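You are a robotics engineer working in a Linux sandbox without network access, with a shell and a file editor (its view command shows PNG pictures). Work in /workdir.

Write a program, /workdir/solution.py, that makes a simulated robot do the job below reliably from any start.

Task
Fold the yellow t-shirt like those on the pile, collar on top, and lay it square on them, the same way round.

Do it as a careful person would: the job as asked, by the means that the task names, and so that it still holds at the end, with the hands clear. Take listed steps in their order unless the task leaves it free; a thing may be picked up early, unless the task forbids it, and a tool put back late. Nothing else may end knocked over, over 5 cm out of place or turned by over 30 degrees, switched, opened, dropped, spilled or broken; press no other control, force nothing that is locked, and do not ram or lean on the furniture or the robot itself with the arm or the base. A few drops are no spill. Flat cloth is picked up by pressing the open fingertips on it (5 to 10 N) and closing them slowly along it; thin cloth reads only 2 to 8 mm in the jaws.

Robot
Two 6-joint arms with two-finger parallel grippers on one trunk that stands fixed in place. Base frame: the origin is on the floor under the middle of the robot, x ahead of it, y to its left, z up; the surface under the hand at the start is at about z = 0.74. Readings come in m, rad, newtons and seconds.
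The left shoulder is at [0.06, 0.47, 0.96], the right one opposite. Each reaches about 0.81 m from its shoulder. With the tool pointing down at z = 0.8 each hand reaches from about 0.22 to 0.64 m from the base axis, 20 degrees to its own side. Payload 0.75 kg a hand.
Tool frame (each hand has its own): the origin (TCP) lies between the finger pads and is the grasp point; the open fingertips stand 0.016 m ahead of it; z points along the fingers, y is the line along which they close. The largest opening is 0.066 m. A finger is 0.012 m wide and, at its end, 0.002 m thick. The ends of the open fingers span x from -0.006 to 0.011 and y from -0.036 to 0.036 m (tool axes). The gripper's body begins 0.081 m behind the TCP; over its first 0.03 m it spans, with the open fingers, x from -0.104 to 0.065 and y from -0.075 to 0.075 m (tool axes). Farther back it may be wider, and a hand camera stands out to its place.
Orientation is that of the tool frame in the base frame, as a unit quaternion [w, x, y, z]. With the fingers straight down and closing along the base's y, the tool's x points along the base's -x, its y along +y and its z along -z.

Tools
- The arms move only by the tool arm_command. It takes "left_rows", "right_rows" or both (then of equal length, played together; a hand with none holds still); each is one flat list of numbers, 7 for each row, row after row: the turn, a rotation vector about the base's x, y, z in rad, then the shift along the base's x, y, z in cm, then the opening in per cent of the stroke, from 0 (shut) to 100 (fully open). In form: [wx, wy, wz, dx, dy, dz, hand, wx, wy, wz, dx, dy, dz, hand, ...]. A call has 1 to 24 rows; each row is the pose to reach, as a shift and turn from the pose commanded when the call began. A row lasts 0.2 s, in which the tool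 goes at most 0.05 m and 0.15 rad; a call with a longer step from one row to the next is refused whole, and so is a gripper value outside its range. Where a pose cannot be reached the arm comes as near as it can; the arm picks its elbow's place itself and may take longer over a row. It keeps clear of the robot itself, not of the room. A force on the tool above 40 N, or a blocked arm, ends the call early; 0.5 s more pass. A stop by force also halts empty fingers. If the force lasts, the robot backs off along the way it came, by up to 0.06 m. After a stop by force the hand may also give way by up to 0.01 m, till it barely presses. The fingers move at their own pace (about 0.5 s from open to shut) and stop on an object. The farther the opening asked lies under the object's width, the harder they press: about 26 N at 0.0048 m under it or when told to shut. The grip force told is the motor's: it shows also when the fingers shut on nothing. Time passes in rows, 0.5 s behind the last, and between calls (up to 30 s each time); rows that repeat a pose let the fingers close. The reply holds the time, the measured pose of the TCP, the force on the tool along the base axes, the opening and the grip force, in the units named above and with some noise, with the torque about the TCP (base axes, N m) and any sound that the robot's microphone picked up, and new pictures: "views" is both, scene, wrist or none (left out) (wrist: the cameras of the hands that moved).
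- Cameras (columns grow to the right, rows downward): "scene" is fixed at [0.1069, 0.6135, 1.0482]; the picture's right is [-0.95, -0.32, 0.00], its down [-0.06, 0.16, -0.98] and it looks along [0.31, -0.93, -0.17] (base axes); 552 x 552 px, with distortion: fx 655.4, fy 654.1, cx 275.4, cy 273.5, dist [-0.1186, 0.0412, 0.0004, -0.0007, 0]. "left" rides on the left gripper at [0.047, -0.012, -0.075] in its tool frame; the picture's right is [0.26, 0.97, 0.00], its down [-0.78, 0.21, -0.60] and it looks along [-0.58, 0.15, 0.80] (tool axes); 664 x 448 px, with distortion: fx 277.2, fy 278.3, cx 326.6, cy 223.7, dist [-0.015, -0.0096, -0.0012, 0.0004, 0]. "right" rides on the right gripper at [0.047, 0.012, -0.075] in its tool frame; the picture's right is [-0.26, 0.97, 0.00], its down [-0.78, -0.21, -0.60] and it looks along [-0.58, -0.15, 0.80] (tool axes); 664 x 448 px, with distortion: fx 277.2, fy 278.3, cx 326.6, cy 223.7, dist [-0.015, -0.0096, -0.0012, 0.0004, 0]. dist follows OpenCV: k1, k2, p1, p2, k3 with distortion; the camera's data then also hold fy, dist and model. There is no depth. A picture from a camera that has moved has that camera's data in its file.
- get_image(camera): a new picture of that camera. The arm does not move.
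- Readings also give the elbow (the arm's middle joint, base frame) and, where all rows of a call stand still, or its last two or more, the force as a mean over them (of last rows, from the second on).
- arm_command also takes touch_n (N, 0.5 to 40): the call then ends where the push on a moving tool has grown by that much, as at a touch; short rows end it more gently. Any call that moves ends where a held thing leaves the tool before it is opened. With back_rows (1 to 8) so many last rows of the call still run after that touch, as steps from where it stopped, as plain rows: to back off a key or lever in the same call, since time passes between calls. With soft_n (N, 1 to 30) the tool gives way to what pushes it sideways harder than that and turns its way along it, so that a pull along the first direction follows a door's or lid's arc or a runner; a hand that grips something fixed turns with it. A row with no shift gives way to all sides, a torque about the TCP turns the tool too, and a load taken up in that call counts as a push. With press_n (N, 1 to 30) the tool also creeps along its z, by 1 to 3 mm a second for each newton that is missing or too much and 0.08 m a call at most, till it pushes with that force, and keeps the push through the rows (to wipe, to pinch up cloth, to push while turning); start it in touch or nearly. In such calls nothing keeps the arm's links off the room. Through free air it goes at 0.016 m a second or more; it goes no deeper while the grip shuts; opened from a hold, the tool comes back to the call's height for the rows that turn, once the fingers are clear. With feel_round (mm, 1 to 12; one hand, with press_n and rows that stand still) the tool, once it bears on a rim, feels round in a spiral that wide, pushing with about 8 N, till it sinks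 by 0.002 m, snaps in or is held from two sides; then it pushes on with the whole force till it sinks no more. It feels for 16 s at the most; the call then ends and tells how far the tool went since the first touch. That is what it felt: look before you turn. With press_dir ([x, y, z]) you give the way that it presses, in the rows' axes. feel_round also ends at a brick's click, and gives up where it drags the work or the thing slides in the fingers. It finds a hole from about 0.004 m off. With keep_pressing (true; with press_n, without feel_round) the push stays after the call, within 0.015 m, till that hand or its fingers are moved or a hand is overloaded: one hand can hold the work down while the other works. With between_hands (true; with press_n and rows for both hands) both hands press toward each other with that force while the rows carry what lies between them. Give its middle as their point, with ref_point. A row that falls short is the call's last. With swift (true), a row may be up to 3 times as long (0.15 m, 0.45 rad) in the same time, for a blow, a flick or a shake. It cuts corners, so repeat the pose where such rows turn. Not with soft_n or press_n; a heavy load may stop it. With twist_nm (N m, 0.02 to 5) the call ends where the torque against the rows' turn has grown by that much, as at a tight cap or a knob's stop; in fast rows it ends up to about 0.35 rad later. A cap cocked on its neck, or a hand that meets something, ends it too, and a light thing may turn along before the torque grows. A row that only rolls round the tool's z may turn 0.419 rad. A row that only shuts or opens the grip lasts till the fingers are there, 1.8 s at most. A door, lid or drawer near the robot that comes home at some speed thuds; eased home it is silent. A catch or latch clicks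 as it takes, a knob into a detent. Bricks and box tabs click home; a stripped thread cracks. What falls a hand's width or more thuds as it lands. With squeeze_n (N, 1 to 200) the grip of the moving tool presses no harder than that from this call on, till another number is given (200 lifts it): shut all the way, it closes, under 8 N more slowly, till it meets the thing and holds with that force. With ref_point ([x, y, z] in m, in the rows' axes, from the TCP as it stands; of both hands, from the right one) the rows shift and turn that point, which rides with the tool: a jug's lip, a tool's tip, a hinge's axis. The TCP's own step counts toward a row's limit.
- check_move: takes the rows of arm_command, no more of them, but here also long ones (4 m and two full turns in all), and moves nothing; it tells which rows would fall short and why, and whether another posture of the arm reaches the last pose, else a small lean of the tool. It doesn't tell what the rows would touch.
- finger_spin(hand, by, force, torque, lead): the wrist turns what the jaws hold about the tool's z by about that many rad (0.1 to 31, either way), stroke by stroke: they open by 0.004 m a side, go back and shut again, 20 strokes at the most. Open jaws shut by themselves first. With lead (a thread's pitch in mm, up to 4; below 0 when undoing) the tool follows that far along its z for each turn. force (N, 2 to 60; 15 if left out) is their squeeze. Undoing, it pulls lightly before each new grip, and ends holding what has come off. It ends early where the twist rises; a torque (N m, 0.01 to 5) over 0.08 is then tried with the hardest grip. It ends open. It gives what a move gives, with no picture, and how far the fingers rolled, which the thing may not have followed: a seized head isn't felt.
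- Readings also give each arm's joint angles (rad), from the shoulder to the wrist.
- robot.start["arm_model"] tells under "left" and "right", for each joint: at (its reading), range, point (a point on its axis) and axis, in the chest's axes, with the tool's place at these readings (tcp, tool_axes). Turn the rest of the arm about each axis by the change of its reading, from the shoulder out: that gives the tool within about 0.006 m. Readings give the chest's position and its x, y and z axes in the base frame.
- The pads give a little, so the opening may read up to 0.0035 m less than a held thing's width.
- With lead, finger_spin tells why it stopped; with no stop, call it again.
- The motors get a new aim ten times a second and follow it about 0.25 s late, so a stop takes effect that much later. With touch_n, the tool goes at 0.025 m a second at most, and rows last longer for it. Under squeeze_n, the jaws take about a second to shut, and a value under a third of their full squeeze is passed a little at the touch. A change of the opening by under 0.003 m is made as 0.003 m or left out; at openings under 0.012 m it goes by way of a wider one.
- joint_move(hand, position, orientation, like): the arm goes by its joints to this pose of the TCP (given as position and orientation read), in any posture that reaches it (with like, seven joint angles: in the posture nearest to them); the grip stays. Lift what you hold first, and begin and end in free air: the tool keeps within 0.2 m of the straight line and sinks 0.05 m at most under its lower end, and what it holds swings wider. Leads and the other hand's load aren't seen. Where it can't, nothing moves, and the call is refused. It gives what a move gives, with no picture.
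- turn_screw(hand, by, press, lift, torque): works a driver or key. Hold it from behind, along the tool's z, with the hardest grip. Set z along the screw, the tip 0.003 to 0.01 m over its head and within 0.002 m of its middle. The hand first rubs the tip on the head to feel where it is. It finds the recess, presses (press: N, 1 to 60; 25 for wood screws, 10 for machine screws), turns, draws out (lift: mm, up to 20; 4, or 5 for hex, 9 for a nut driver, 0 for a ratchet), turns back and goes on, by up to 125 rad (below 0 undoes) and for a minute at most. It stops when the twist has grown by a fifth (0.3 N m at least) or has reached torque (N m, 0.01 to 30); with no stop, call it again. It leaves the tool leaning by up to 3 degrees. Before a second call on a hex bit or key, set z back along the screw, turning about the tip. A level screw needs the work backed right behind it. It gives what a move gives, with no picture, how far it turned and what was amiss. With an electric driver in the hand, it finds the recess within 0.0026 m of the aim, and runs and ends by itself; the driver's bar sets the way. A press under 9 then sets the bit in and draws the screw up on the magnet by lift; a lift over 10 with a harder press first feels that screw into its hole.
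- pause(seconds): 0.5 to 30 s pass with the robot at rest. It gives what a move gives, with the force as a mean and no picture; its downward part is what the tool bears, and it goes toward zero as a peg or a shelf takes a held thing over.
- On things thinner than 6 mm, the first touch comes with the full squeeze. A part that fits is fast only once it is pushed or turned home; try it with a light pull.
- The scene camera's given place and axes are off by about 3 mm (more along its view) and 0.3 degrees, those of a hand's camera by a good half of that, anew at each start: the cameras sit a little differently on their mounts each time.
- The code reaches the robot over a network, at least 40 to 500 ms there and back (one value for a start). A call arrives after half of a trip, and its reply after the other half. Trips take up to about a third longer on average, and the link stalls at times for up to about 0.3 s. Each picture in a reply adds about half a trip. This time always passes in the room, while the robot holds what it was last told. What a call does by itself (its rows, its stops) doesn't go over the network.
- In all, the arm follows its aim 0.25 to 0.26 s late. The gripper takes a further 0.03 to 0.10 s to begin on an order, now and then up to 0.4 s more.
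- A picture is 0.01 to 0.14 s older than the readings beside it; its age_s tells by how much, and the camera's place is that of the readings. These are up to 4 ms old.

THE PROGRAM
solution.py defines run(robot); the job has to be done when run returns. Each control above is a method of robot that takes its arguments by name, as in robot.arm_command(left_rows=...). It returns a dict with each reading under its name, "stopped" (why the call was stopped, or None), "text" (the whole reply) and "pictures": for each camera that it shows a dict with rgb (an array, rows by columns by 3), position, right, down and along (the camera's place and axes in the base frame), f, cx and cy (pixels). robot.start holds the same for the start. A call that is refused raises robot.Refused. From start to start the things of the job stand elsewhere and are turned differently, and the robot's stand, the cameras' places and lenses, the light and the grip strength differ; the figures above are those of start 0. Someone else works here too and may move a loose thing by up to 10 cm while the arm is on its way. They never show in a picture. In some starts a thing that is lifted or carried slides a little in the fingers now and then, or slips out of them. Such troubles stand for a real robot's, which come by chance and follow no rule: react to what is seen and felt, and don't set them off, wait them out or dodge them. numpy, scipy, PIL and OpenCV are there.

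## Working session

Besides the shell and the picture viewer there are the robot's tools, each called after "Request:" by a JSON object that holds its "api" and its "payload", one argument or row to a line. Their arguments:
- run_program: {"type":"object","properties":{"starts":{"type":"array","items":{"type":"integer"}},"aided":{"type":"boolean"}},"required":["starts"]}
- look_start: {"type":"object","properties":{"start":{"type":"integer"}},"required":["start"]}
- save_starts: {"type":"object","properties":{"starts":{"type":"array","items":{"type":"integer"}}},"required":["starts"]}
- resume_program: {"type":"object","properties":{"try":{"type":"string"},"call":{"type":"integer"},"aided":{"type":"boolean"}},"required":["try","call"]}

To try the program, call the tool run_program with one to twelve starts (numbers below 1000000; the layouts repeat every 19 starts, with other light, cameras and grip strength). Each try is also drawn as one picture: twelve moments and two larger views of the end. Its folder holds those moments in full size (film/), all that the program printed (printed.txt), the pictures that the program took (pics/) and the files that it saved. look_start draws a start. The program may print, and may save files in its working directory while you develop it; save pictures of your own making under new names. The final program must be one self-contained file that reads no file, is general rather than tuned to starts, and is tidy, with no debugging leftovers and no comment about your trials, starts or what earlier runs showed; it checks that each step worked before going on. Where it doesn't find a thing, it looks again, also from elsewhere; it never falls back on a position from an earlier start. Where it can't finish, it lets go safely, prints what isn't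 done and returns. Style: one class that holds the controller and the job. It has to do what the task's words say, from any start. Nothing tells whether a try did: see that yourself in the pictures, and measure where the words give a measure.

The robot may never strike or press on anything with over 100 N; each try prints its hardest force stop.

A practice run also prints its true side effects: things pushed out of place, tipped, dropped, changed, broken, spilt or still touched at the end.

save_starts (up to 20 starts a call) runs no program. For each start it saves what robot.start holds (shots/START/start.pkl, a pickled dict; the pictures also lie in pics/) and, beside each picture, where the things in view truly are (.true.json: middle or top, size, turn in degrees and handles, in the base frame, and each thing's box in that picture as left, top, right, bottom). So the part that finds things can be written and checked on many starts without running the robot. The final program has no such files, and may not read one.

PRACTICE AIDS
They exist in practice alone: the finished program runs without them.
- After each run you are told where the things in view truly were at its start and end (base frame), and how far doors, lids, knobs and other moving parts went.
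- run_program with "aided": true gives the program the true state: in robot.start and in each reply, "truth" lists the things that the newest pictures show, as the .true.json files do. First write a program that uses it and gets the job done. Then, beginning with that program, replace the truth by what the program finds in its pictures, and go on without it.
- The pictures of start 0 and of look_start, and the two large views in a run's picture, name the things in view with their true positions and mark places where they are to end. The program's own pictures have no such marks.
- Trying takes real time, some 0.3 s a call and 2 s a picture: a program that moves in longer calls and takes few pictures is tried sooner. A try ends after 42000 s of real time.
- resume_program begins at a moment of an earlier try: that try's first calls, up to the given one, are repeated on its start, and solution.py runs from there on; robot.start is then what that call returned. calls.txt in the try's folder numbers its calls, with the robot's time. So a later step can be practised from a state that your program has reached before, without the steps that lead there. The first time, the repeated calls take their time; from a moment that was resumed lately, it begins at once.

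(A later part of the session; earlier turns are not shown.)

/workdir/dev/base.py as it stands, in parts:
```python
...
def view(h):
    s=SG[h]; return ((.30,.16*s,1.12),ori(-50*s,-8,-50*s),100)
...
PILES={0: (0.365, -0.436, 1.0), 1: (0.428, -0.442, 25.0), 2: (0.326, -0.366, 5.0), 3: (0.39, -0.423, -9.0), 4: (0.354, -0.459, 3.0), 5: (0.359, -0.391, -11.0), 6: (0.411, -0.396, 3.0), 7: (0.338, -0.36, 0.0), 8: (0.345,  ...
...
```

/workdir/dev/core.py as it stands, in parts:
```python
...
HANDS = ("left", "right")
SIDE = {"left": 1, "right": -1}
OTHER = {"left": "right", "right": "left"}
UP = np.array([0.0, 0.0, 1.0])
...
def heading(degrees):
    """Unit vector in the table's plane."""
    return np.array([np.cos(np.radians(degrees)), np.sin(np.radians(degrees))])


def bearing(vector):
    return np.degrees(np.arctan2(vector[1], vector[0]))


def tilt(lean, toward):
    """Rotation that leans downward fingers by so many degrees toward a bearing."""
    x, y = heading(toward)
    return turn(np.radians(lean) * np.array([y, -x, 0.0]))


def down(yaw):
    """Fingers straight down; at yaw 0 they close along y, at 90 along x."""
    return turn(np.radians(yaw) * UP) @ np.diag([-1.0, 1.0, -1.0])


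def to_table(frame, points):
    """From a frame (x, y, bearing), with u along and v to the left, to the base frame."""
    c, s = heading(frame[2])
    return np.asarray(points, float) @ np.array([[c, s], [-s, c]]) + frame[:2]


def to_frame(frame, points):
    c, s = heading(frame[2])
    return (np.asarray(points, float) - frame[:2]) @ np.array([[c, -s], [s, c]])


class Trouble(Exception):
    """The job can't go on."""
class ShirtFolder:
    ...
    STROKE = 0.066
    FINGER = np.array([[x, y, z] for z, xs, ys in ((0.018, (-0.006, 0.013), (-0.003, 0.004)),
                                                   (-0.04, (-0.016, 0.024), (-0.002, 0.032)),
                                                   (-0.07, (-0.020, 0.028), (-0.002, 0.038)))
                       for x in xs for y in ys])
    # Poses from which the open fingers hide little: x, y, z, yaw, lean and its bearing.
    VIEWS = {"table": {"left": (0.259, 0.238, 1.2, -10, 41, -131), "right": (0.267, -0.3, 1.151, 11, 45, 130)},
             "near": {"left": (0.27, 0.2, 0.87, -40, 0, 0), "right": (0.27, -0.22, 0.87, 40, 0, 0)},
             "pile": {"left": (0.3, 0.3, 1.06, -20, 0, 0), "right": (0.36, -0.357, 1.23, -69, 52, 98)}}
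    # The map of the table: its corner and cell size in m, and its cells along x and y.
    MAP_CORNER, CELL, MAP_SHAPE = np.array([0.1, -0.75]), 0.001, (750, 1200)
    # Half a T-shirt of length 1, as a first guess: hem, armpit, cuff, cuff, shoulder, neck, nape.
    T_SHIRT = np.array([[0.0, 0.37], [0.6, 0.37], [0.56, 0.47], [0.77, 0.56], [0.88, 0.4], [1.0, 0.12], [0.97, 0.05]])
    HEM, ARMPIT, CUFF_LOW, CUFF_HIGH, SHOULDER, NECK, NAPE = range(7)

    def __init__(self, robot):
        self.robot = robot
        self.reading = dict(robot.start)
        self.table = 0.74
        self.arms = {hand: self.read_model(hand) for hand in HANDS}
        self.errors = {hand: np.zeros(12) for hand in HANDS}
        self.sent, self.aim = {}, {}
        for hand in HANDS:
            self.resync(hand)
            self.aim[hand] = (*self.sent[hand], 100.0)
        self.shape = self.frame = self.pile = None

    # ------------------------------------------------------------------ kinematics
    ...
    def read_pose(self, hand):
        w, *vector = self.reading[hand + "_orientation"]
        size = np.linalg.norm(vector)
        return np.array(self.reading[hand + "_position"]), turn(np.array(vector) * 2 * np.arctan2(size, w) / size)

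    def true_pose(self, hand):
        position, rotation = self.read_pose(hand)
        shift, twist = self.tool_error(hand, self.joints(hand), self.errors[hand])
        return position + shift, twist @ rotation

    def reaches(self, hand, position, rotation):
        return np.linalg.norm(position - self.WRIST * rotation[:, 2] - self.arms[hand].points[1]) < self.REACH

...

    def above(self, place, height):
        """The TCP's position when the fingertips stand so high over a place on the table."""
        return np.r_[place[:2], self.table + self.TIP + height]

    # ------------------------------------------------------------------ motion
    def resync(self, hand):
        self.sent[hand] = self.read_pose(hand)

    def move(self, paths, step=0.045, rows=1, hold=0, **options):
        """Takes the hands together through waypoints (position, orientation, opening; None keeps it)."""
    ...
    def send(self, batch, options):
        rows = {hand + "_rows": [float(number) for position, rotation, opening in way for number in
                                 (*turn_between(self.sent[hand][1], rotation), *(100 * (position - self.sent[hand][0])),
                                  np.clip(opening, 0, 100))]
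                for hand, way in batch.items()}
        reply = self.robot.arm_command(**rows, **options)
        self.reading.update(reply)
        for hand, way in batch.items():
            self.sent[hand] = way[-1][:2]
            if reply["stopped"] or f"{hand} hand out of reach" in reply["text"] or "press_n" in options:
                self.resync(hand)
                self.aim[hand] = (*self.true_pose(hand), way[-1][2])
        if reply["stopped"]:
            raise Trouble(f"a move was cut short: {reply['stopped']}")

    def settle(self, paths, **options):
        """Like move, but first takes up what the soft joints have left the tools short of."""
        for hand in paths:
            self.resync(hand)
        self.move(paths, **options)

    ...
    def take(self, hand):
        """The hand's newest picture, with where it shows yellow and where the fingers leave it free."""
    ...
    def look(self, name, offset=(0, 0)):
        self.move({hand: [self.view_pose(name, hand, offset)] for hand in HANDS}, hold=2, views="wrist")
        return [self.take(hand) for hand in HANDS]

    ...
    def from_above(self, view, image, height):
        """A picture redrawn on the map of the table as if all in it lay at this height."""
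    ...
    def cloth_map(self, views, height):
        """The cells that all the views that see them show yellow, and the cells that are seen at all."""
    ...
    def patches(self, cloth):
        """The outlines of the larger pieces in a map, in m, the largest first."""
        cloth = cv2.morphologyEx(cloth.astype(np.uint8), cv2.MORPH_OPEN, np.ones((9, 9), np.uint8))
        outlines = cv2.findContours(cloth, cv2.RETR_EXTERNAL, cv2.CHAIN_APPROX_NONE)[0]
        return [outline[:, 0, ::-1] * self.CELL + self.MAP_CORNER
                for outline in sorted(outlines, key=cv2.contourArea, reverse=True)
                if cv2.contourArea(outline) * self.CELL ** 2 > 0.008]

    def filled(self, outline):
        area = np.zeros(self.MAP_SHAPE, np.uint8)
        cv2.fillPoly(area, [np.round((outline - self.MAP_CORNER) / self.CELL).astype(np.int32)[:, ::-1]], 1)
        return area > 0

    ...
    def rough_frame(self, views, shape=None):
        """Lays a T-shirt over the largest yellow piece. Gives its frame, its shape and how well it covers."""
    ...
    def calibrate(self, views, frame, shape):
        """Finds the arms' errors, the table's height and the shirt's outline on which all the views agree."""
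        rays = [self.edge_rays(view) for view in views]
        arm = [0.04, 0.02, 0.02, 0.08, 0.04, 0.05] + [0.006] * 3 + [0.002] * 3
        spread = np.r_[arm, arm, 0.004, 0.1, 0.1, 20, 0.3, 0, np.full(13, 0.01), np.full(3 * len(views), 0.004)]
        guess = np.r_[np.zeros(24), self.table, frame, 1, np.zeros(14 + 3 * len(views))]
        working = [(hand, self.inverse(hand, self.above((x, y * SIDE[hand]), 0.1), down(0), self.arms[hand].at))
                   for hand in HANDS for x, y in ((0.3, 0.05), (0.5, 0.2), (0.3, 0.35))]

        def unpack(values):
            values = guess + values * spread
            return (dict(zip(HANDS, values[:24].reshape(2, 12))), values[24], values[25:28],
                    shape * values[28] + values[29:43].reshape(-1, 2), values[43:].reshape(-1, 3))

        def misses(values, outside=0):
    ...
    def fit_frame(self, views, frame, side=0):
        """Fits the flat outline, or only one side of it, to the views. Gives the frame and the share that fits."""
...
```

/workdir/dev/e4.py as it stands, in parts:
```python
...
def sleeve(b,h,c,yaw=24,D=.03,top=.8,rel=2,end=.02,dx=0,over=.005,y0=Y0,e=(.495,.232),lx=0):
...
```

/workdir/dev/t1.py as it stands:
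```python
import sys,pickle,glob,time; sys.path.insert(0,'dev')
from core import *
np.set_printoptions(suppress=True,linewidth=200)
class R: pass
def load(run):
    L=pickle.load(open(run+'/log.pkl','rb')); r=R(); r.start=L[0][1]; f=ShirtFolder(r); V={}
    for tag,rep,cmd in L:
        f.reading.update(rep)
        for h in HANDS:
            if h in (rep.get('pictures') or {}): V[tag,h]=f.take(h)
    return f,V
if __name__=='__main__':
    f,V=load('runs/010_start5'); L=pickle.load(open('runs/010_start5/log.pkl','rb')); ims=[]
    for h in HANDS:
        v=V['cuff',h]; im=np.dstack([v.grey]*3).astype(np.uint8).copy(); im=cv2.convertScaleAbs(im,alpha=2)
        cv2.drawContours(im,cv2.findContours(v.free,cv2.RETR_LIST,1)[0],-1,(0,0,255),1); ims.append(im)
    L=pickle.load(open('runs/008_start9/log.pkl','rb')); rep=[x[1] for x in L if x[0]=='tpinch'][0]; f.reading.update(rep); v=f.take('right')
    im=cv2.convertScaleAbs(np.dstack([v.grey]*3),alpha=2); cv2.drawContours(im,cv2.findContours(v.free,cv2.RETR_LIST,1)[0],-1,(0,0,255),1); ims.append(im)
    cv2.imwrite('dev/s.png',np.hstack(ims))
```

```bash
cd /workdir; python3 - <<'E'
s=open('dev/core.py').read()
s=s.replace('"pile": {"left": (0.3, 0.3, 1.06, -20, 0, 0),','"pile": {"left": (0.3, 0.22, 1.22, -118, 26, 10),')
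s=s.replace('''    def above(self, place, height):
        """The TCP's position when the fingertips stand so high over a place on the table."""
        return np.r_[place[:2], self.table + self.TIP + height]
''','''    def above(self, place, height, rotation):
        """The TCP's position when the fingertips stand so high over a place on the table."""
        return np.r_[place, self.table + height] - self.TIP * rotation[:, 2]
''')
a=s.index("    def reaches("); b=s.index("    def above(")
s=s[:a]+'''    def reaches(self, hand, place, height, rotation):
        wrist = self.above(place, height, rotation) - self.WRIST * rotation[:, 2]
        return np.linalg.norm(wrist - self.arms[hand].points[1]) < self.REACH

    def pose(self, hand, place, height, rotation, opening):
        """A waypoint for the fingertips, the tool leaned away from the shoulder as far as the reach needs."""
        outward = bearing(place - self.arms[hand].points[1][:2])
        for lean in range(60):
            leaned = tilt(lean, outward) @ rotation
            if self.reaches(hand, place, height, leaned):
                return self.above(place, height, leaned), leaned, opening
        raise Trouble(f"the {hand} hand can't reach {np.round(place, 2)}")

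    def level(self, hand, place, yaw):
        """An orientation that reaches a place on the table with both fingertips at one height."""
        for lean in sorted(range(-45, 46), key=abs):
            if self.reaches(hand, place, 0.02, tilt(lean, yaw) @ down(yaw)):
                return tilt(lean, yaw) @ down(yaw)
        raise Trouble(f"the {hand} hand can't reach the cloth at {np.round(place, 2)}")

'''+s[b:]
s=s.replace("self.above((x, y * SIDE[hand]), 0.1), down(0)","np.array([x, y * SIDE[hand], 0.85]), down(0)")
s=s.replace('''            if reply["stopped"] or f"{hand} hand out of reach" in reply["text"] or "press_n" in options:
                self.resync(hand)
                self.aim[hand] = (*self.true_pose(hand), way[-1][2])
''','''            if reply["stopped"] or f"{hand} hand out of reach" in reply["text"]:
                self.resync(hand)
                self.aim[hand] = (*self.true_pose(hand), way[-1][2])
            elif "press_n" in options:
                sunk = (self.read_pose(hand)[0][2] - 0.005 - self.sent[hand][0][2]) * UP
                self.sent[hand] = (self.sent[hand][0] + sunk, self.sent[hand][1])
                self.aim[hand] = (self.aim[hand][0] + sunk, *self.aim[hand][1:])
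''')
s=s.replace("        self.shape = self.frame = self.pile = None\n","        self.shape = self.frame = self.pile = self.cloth = None\n")
s=s.replace('''    HEM, ARMPIT, CUFF_LOW, CUFF_HIGH, SHOULDER, NECK, NAPE = range(7)
''','''    HEM, ARMPIT, CUFF_LOW, CUFF_HIGH, SHOULDER, NECK, NAPE = range(7)
    WORK_PLACE = np.array([0.248, -0.005, 0.0])
    P = dict(bulge=0.003, cuff_bite=0.032, cuff_top=0.75, cuff_end=0.03, cuff_over=0.0, cuff_sweep=0.025,
             corner_bite=0.03, corner_in=0.014, corner_top=0.9, corner_end=0.016, corner_over=0.0, corner_sweep=0.015, corner_lean=10, corner_open=40,
             hem_bite=0.033, hem_in=0.028, hem_top=0.8, hem_end=0.045, hem_over=0.0, hem_back=0.05,
             fold_bite=0.038, lay_lean=25, lay_high=0.165, lay_end=0.025, lay_in=0.015, lay_sweep=0.015)
''')
s+='''
    def survey(self, height=0.004):
        """Looks at the shirt from above and keeps the map of where it lies."""
        for offset in ((0, 0), (-0.04, -0.04), (-0.04, 0.04)):
            views = self.look("table", offset)
            pieces = [self.filled(outline) for outline in self.patches(self.cloth_map(views, height)[0])]
            shares = [(piece & self.cloth).sum() for piece in pieces]
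            if any(shares):
                self.cloth = pieces[int(np.argmax(shares))]
                return views
        raise Trouble("the shirt isn't to be seen on the table")

    def cloth_points(self):
        return to_frame(self.frame, np.argwhere(self.cloth) * self.CELL + self.MAP_CORNER)

    @staticmethod
    def span(points, axis, at):
        """The ends of a cut through the points where one coordinate has this value."""
        cut = points[np.abs(points[:, axis] - at) < 0.008, 1 - axis]
        if len(cut) < 50:
            raise Trouble("the shirt hasn't the shape that it should have by now")
        return np.percentile(cut, [0.2, 99.8])

    def fit_band(self):
        """Sets the frame to the near end and middle line of the folded shirt. Gives its length and widths."""
        for _ in range(2):
            points = self.cloth_points()
            near, far = np.percentile(points[:, 0], [0.2, 99.8])
            stations = np.linspace(near + 0.03, far - 0.05, 7)
            sides = np.array([self.span(points, 0, u) for u in stations])
            slope, offset = np.polyfit(stations, sides.mean(1), 1)
            start = np.median([self.span(points, 1, offset + slope * near + v)[0] for v in (-0.05, -0.025, 0, 0.025, 0.05)])
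            self.frame = np.r_[to_table(self.frame, [start, offset + slope * start]),
                               self.frame[2] + np.degrees(np.arctan(slope))]
        return far - start, sides[:, 1] - sides[:, 0]

    def still_there(self, view, height):
        """Whether the cloth round the fingers lies as the last survey saw it."""
        cloth, seen = self.cloth_map([view], height)
        near = np.zeros(self.MAP_SHAPE, np.uint8)
        cv2.circle(near, np.round((view.tcp[:2] - self.MAP_CORNER) / self.CELL).astype(int)[::-1].tolist(), 70, 1, -1)
        inside, outside = (cv2.distanceTransform(area.astype(np.uint8), cv2.DIST_L2, 3) * self.CELL > 0.015
                           for area in (self.cloth, ~self.cloth))
        wrong = ((cloth & outside) | (~cloth & inside)) & seen & (near > 0)
        return wrong.sum() * self.CELL ** 2 < 0.0006

    def find_pile(self, views):
        """The pile's frame (its middle, and the bearing of the collars), size and height, or None."""
        slanted, overhead = views
        cloth, seen = self.cloth_map([overhead], 0.03)
        shirt = cv2.dilate(self.cloth.astype(np.uint8), np.ones((21, 21), np.uint8)) > 0
        pieces = [piece for piece in map(self.filled, self.patches(cloth & ~shirt)) if 0.02 < piece.sum() * self.CELL ** 2 < 0.1]
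        if not pieces:
            return None
        top = cv2.erode(pieces[0].astype(np.uint8), np.ones((41, 41), np.uint8)) > 0
        heights = np.arange(0.01, 0.12, 0.004)
        likeness = [np.corrcoef([self.from_above(view, view.yellow, height)[top] for view in views])[0, 1] for height in heights]
        height = heights[int(np.nanargmax(likeness))]
        cloth, seen = self.cloth_map([overhead], height - 0.008)
        outline = max(self.patches(cloth & ~shirt), key=lambda o: (self.filled(o) & top).sum())
        area = self.filled(outline)
        middle, size, angle = cv2.minAreaRect(outline.astype(np.float32) * 1000)
        frame = np.r_[np.array(middle) / 1000, angle + (90 if size[1] > size[0] else 0)]
        cells = np.argwhere(area) * self.CELL + self.MAP_CORNER
        points = to_frame(frame, cells)
        ends = np.array([self.span(points, 1, v) for v in (-0.055, 0, 0.055)])
        notch = (ends[[0, 2]].mean(0) - ends[1]) * [-1, 1]
        if notch[0] > notch[1]:
            frame[2] += 180
        frame[2] = (frame[2] + 180) % 360 - 180
        points = to_frame(frame, cells)
        stations = np.linspace(-0.07, 0.06, 6)
        sides = np.array([self.span(points, 0, u) for u in stations])
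        slope, offset = np.polyfit(stations, sides.mean(1), 1)
        ends = np.percentile(points[:, 0], [0.5, 99.8])
        whole = seen[cv2.dilate(area.astype(np.uint8), np.ones((15, 15), np.uint8)) > 0].all()
        return SimpleNamespace(frame=np.r_[to_table(frame, [ends.mean(), offset]), frame[2] + np.degrees(np.arctan(slope))],
                               length=ends[1] - ends[0], width=np.median(sides[:, 1] - sides[:, 0]), height=height,
                               area=area, whole=whole, notch=notch, likeness=np.nanmax(likeness))

    # ------------------------------------------------------------------ handling cloth

    def press(self, paths, force, rows, hold=0):
        self.move(paths, rows=rows, hold=hold, press_n=force, press_dir=[0, 0, -1])

    def pinch(self, grips, thickness):
        """Pinches up the cloth's edge: one finger rests on the cloth and the other slides in from the table."""
        def over(grip, height):
            middle = grip.anchor + grip.outward * grip.opening / 200 * self.STROKE
            return self.above(middle, height, grip.rotation), grip.rotation, grip.opening

        self.move({hand: [over(grip, 0.06)] for hand, grip in grips.items()}, hold=1, views="wrist")
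        if not all(self.still_there(self.take(hand), thickness / 2) for hand in grips):
            print("moved")
        for _ in range(3):
            self.settle({hand: [over(grip, thickness + 0.01)] for hand, grip in grips.items()}, step=0.03)
            self.press({hand: [(None, None, None)] for hand in grips}, 7, rows=6)
            self.press({hand: [(self.aim[hand][0] - np.r_[grip.outward * grip.opening / 200 * self.STROKE, 0], None, 0)]
                        for hand, grip in grips.items()}, 7, rows=7, hold=1)
            self.note("pinch", [self.reading[hand + "_grip_width"] for hand in grips])
            grips = {hand: grip for hand, grip in grips.items() if not self.holds(hand)}
            if not grips:
                return True
            for grip in grips.values():
                grip.anchor = grip.anchor + grip.deeper
            self.move({hand: [(self.aim[hand][0] + 0.02 * UP, None, grip.opening), over(grip, 0.045)]
                       for hand, grip in grips.items()}, rows=2)
        return False

    def note(self, *what):
        pass

    def holds(self, hand):
        return self.reading[hand + "_grip_width"] > 0.0008

    def arc(self, hand, start, end, top, last, turned, count):
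        """Waypoints that carry a pinched edge over in a bow; turned gives the orientation along it."""
        return [self.pose(hand, start + part * (end - start), 0.002 + top * np.sin(np.pi * part) + last * part, turned(part), 0)
                for part in np.linspace(0, 1, count + 1)[1:]]

    def let_go(self, ways):
        """Opens the hands and takes them along steps (shift in the shirt's frame, rise, opening) from where they are."""
        paths = {}
        for hand, way in ways.items():
            position, rotation, _ = self.aim[hand]
            tips = position + self.TIP * rotation[:, 2]
            paths[hand] = [self.pose(hand, to_table(np.r_[tips[:2], self.frame[2]], (u, v)), tips[2] - self.table + rise, rotation, opening)
                           for u, v, rise, opening in way]
        self.move(paths, step=0.03)

    # ------------------------------------------------------------------ the job

    def find_shirt_and_pile(self):
        views = [self.take(hand) for hand in HANDS] + self.look("near")
        pile_views, table_views = self.look("pile"), self.look("table")
        frame, shape, cover = self.rough_frame(table_views)
        share = self.calibrate(views + pile_views + table_views, frame, shape)
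        self.cloth = self.filled(to_table(self.frame, self.outline(self.shape)))
        self.pile = self.find_pile(pile_views)
        self.note("cal", [cover, share, self.table, *self.frame], "pile", [*self.pile.frame, self.pile.length, self.pile.width, self.pile.height])
        self.pile.width, self.pile.length = 0.189, 0.229

    def slide_to_work_place(self):
        """Draws the flat shirt to where both hands reach its corners clear of the robot's body."""
        length = self.shape[self.NECK, 0]
        spots = {hand: np.array([0.8 * length, SIDE[hand] * 0.78 * self.shape[self.HEM, 1]]) for hand in HANDS}
        starts = {hand: to_table(self.frame, spot) for hand, spot in spots.items()}
        ends = {hand: to_table(self.WORK_PLACE, spot) for hand, spot in spots.items()}
        turned = {hand: self.pose(hand, ends[hand], 0.02, down(0), 0)[1] for hand in HANDS}
        self.move({hand: [self.pose(hand, starts[hand], 0.07, turned[hand], 0)] for hand in HANDS})
        self.settle({hand: [self.pose(hand, starts[hand], 0.012, turned[hand], 0)] for hand in HANDS}, step=0.03)
        self.press({hand: [(None, None, None)] for hand in HANDS}, 4, rows=4)
        self.press({hand: [(self.aim[hand][0] + np.r_[1.1 * (ends[hand] - starts[hand]), 0], None, None)] for hand in HANDS},
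                   4, rows=5, hold=1)
        self.let_go({hand: [(0, 0, 0.03, 0), (-0.03, 0.03 * SIDE[hand], 0.09, 50)] for hand in HANDS})
        self.frame, share = self.fit_frame(self.survey(), self.WORK_PLACE)
        self.note("slid", [*self.frame, share])

    def fold_side(self, near, lines):
        """The near hand takes the cuff and the far hand the hem's corner, and they fold that side in.

        lines: how far from the middle the fold is to lie at the hem and at the sleeve."""
        far, side, angle, P = OTHER[near], SIDE[near], self.frame[2], self.P
        low, high = self.shape[[self.CUFF_LOW, self.CUFF_HIGH]] * [1, side]
        slant = bearing(high - low)
        outward = heading(slant + 90 * side)
        cuff = (low + high) / 2 - P["cuff_bite"] * outward
        corner = np.array([P["corner_bite"], side * (self.shape[self.HEM, 1] - P["corner_in"])])
        cuff_at, corner_at = to_table(self.frame, [cuff, corner])
        corner_turn = self.level(far, corner_at, angle + 87 * side)
        grips = {near: SimpleNamespace(anchor=cuff_at, outward=heading(angle + slant + 90 * side), opening=60,
                                       rotation=self.level(near, cuff_at, angle + slant),
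                                       deeper=-0.008 * heading(angle + slant + 90 * side)),
                 far: SimpleNamespace(anchor=corner_at, outward=-heading(angle), opening=58, rotation=corner_turn,
                                      deeper=0.007 * heading(angle - 60 * side))}
        self.move({near: [self.pose(near, cuff_at, 0.14, down(angle + slant), 60)],
                   far: [self.pose(far, to_table(self.frame, (0.045, 0)), 0.14, down(angle + 70 * side), 58)]})
        if not self.pinch(grips, 0.003):
            raise Trouble("no grip")
        corner_flap, cuff_flap = np.abs([corner[1], cuff[1]]) - lines - P["bulge"]
        cuff_to = to_table(self.frame, cuff - [0, side * (2 * cuff_flap + P["cuff_over"])])
        corner_to = to_table(self.frame, corner - [0, side * (2 * corner_flap + P["corner_over"])])
        self.move({near: self.arc(near, cuff_at, cuff_to, P["cuff_top"] * cuff_flap, P["cuff_end"],
                                  lambda part: down(angle + slant * (1 - 2 * part)), 6),
                   far: self.arc(far, corner_at, corner_to, P["corner_top"] * corner_flap, P["corner_end"],
                                 lambda part: tilt(P["corner_lean"] * part, angle + 90 * side) @ corner_turn, 6)}, step=0.028)
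        self.settle({hand: [(None, None, None)] for hand in HANDS})
        self.note("down", [self.reading[hand + "_grip_width"] for hand in (near, far)])
        a, b, o = P["cuff_sweep"] * side, P["corner_sweep"] * side, P["corner_open"]
        self.let_go({near: [(0, 0, 0.002, 35), (-0.002, -0.004 * side, 0.004, 45), (-0.012, -a, 0.01, 45),
                            (-0.02, -a, 0.04, 45), (-0.06, 0.035 * side, 0.1, 60)],
                     far: [(0, 0, 0.002, 25), (0, -0.2 * b, 0.004, o), (0, -b, 0.012, o),
                           (0, -1.5 * b, 0.04, o), (0.02, -0.08 * side, 0.1, 60)]})

    def fold_sides(self):
        half, P = self.pile.width / 2, self.P
        self.fold_side("right", np.array([half, half]))
        self.frame, share = self.fit_frame(self.survey(), self.frame, SIDE["left"])
        points = self.cloth_points()
        creases = np.array([-self.span(points, 0, u)[0] for u in (0.04, 0.17, 0.32)])
        self.note("side1", [*self.frame, share], "crease", creases)
        self.fold_side("left", half + np.clip((half - creases[[0, 2]]) / 2, -0.008, 0.008))
        self.survey()
        before = self.frame
        points = self.cloth_points()
        self.note("crease", [self.span(points, 0, u)[1] for u in (0.04, 0.17, 0.32)])
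        length, widths = self.fit_band()
        self.note("side2", [*self.frame, length], "widths", widths)

    def fold_hem(self):
        """Both hands take the hem near the strip's corners and carry it to the collar."""
        P, angle, points, length = self.P, self.frame[2], self.cloth_points(), self.shape[self.NECK, 0]
        right, left = self.span(points, 0, 0.03)
        spread = max((left - right) / 2 - P["hem_in"], 0.055)
        grips, spots = {}, {}
        for hand in HANDS:
            v = (left + right) / 2 + SIDE[hand] * spread
            spots[hand] = np.array([self.span(points, 1, v)[0] + P["hem_bite"], v])
            grips[hand] = SimpleNamespace(anchor=to_table(self.frame, spots[hand]), outward=-heading(angle), opening=66,
                                          rotation=tilt(22, angle - 90 * SIDE[hand]) @ down(angle + 90 * SIDE[hand]),
                                          deeper=0.008 * heading(angle))
        self.move({hand: [self.pose(hand, to_table(self.frame, spots[hand] + [0.02, 0.07 * SIDE[hand]]), 0.15, grip.rotation, 66)]
                   for hand, grip in grips.items()})
        if not self.pinch(grips, 0.01):
            raise Trouble("no grip")
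        back = np.array([P["hem_back"], 0])
        paths = {}
        for hand, grip in grips.items():
            start = to_table(self.frame, spots[hand] - back)
            end = to_table(self.frame, np.array([length - 0.01 + P["hem_over"], SIDE[hand] * spread]) - back)
            top = P["hem_top"] * np.linalg.norm(end - start) / 2
            paths[hand] = [self.pose(hand, grip.anchor, 0.04, grip.rotation, 0), self.pose(hand, start, 0.05, grip.rotation, 0)]
            paths[hand] += self.arc(hand, start, end, top, P["hem_end"], lambda part: grip.rotation, 8)
        self.move(paths, step=0.032)
        self.settle({hand: [(None, None, None)] for hand in HANDS})
        self.note("down", [self.reading[hand + "_grip_width"] for hand in HANDS])
        self.let_go({hand: [(0, 0, 0.002, 40), (0, 0.004 * s, 0.008, 50), (-0.01, 0.02 * s, 0.035, 50), (-0.08, 0.1 * s, 0.1, 60)]
                     for hand, s in SIDE.items()})
        self.survey(0.013)
        length, widths = self.fit_band()
        self.note("packet", [*self.frame, length], "widths", widths)
        return length

    def lay_on_pile(self, length):
        hand, P, angle = "right", self.P, self.frame[2]
        views = self.look("pile")
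        pile = self.find_pile(views)
        self.note("pile", [*pile.frame, pile.length, pile.width, pile.height])
        anchor = to_table(self.frame, (P["fold_bite"], 0))
        grip = SimpleNamespace(anchor=anchor, outward=-heading(angle), opening=88, rotation=self.level(hand, anchor, angle + 90),
                               deeper=0.008 * heading(angle))
        self.move({hand: [self.pose(hand, anchor - [0.03, 0.08], 0.22, down(angle + 45), 88)]})
        if not self.pinch({hand: grip}, 0.03):
            raise Trouble("no grip")
        top, way = pile.height, pile.frame[2]
        along = lambda u: to_table(pile.frame, (u, 0))
        turned = lambda lean: tilt(lean, way) @ down(way - 90)
        lifted = to_table(self.frame, (P["fold_bite"] + 0.07, -0.04))
        beyond, end = pile.length / 2 + 0.1, -(length + 0.018) / 2 + P["lay_in"]
        self.move({hand: [self.pose(hand, to_table(self.frame, (P["fold_bite"] + 0.015, 0)), 0.11, down(angle + 90), 0),
                          self.pose(hand, lifted, 0.27, down(angle + 90), 0),
                          self.pose(hand, (lifted + along(beyond)) / 2, top + 0.26, down((angle + way) / 2), 0),
                          self.pose(hand, along(beyond), top + 0.25, turned(P["lay_lean"]), 0)]}, step=0.04, hold=1)
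        self.note("carried", [self.reading[hand + "_grip_width"]])
        self.move({hand: [self.pose(hand, along(beyond - 0.03), top + P["lay_high"], turned(P["lay_lean"]), 0),
                          self.pose(hand, along(beyond - 0.13), top + P["lay_high"] - 0.03, turned(P["lay_lean"]), 0)]}, step=0.03)
        self.note("lay1")
        self.move({hand: [self.pose(hand, along(end + 0.04), top + P["lay_end"] + 0.02, turned(P["lay_lean"] / 3), 0),
                          self.pose(hand, along(end), top + P["lay_end"], turned(0), 0)]}, step=0.025)
        self.settle({hand: [(None, None, None)]})
        self.note("lay2", [self.reading[hand + "_grip_width"]])
        self.frame, a = pile.frame, P["lay_sweep"]
        self.let_go({hand: [(0, 0, 0.001, 35), (-0.3 * a, 0, 0.002, 45), (-a, 0, 0.008, 45), (-a, 0, 0.04, 45), (0.03, 0, 0.14, 100)]})
        self.look("pile")
        self.note("end")

    def run(self):
        self.find_shirt_and_pile()
        self.slide_to_work_place()
        self.fold_sides()
        self.lay_on_pile(self.fold_hem())


def run(robot):
    ShirtFolder(robot).run()
'''
open('dev/core.py','w').write(s)
E
cat > dev/t3.py <<'E'
from t1 import *
exec(open('dev/base.py').read().split('PILES=')[1].split('\n')[0].join(['PILES=','']))
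def job(run):
    f,V=load(run); k=int(run.split('start')[1])
    fr,sh,cov=f.rough_frame([V['shirt',h] for h in HANDS]); ok=f.calibrate([V[t,h] for t in('start','shirt','low') for h in HANDS]+[V['piler','right'],V['packetl','left']],fr,sh)
    f.cloth=f.filled(to_table(f.frame,f.outline(f.shape))); t=time.process_time(); p=f.find_pile([V['packetl','left'],V['piler','right']])
    return f"{k} {((p.frame-PILES[k])*[1e3,1e3,1]).round(1)} L {p.length:.3f} W {p.width:.3f} H {p.height:.3f} {p.whole} {p.notch.round(3)} {p.likeness:.2f} t {time.process_time()-t:.1f}"
from multiprocessing import Pool
cv2.setNumThreads(1); print('\n'.join(Pool(2).map(job,sorted(glob.glob('runs/010_*')))))
E
export OMP_NUM_THREADS=1 OPENBLAS_NUM_THREADS=1; python3 dev/t3.py
```

```text
0 [   0.5    5.  -179.2] L 0.189 W 0.159 H 0.098 True [0.002 0.068] 0.25 t 0.4
10 [   0.7    7.9 -178.7] L 0.182 W 0.152 H 0.118 True [0.065 0.002] 0.01 t 0.4
13 [  -0.6   -4.7 -178.8] L 0.220 W 0.184 H 0.026 True [0.079 0.006] 0.17 t 0.4
17 [  3.6  -4.1 180.2] L 0.217 W 0.183 H 0.026 True [0.007 0.08 ] 0.44 t 0.4
2 [  -3.6   -0.2 -179.3] L 0.218 W 0.182 H 0.030 True [0.08  0.005] 0.36 t 0.5
3 [ -2.8  -2.1 180.4] L 0.216 W 0.181 H 0.030 True [0.009 0.08 ] 0.48 t 0.5
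5 [  1.6  -0.1 179.7] L 0.214 W 0.181 H 0.030 True [0.007 0.079] 0.38 t 0.5
8 [ -2.6   1.2 180.5] L 0.217 W 0.178 H 0.034 True [0.009 0.08 ] 0.72 t 0.4
```

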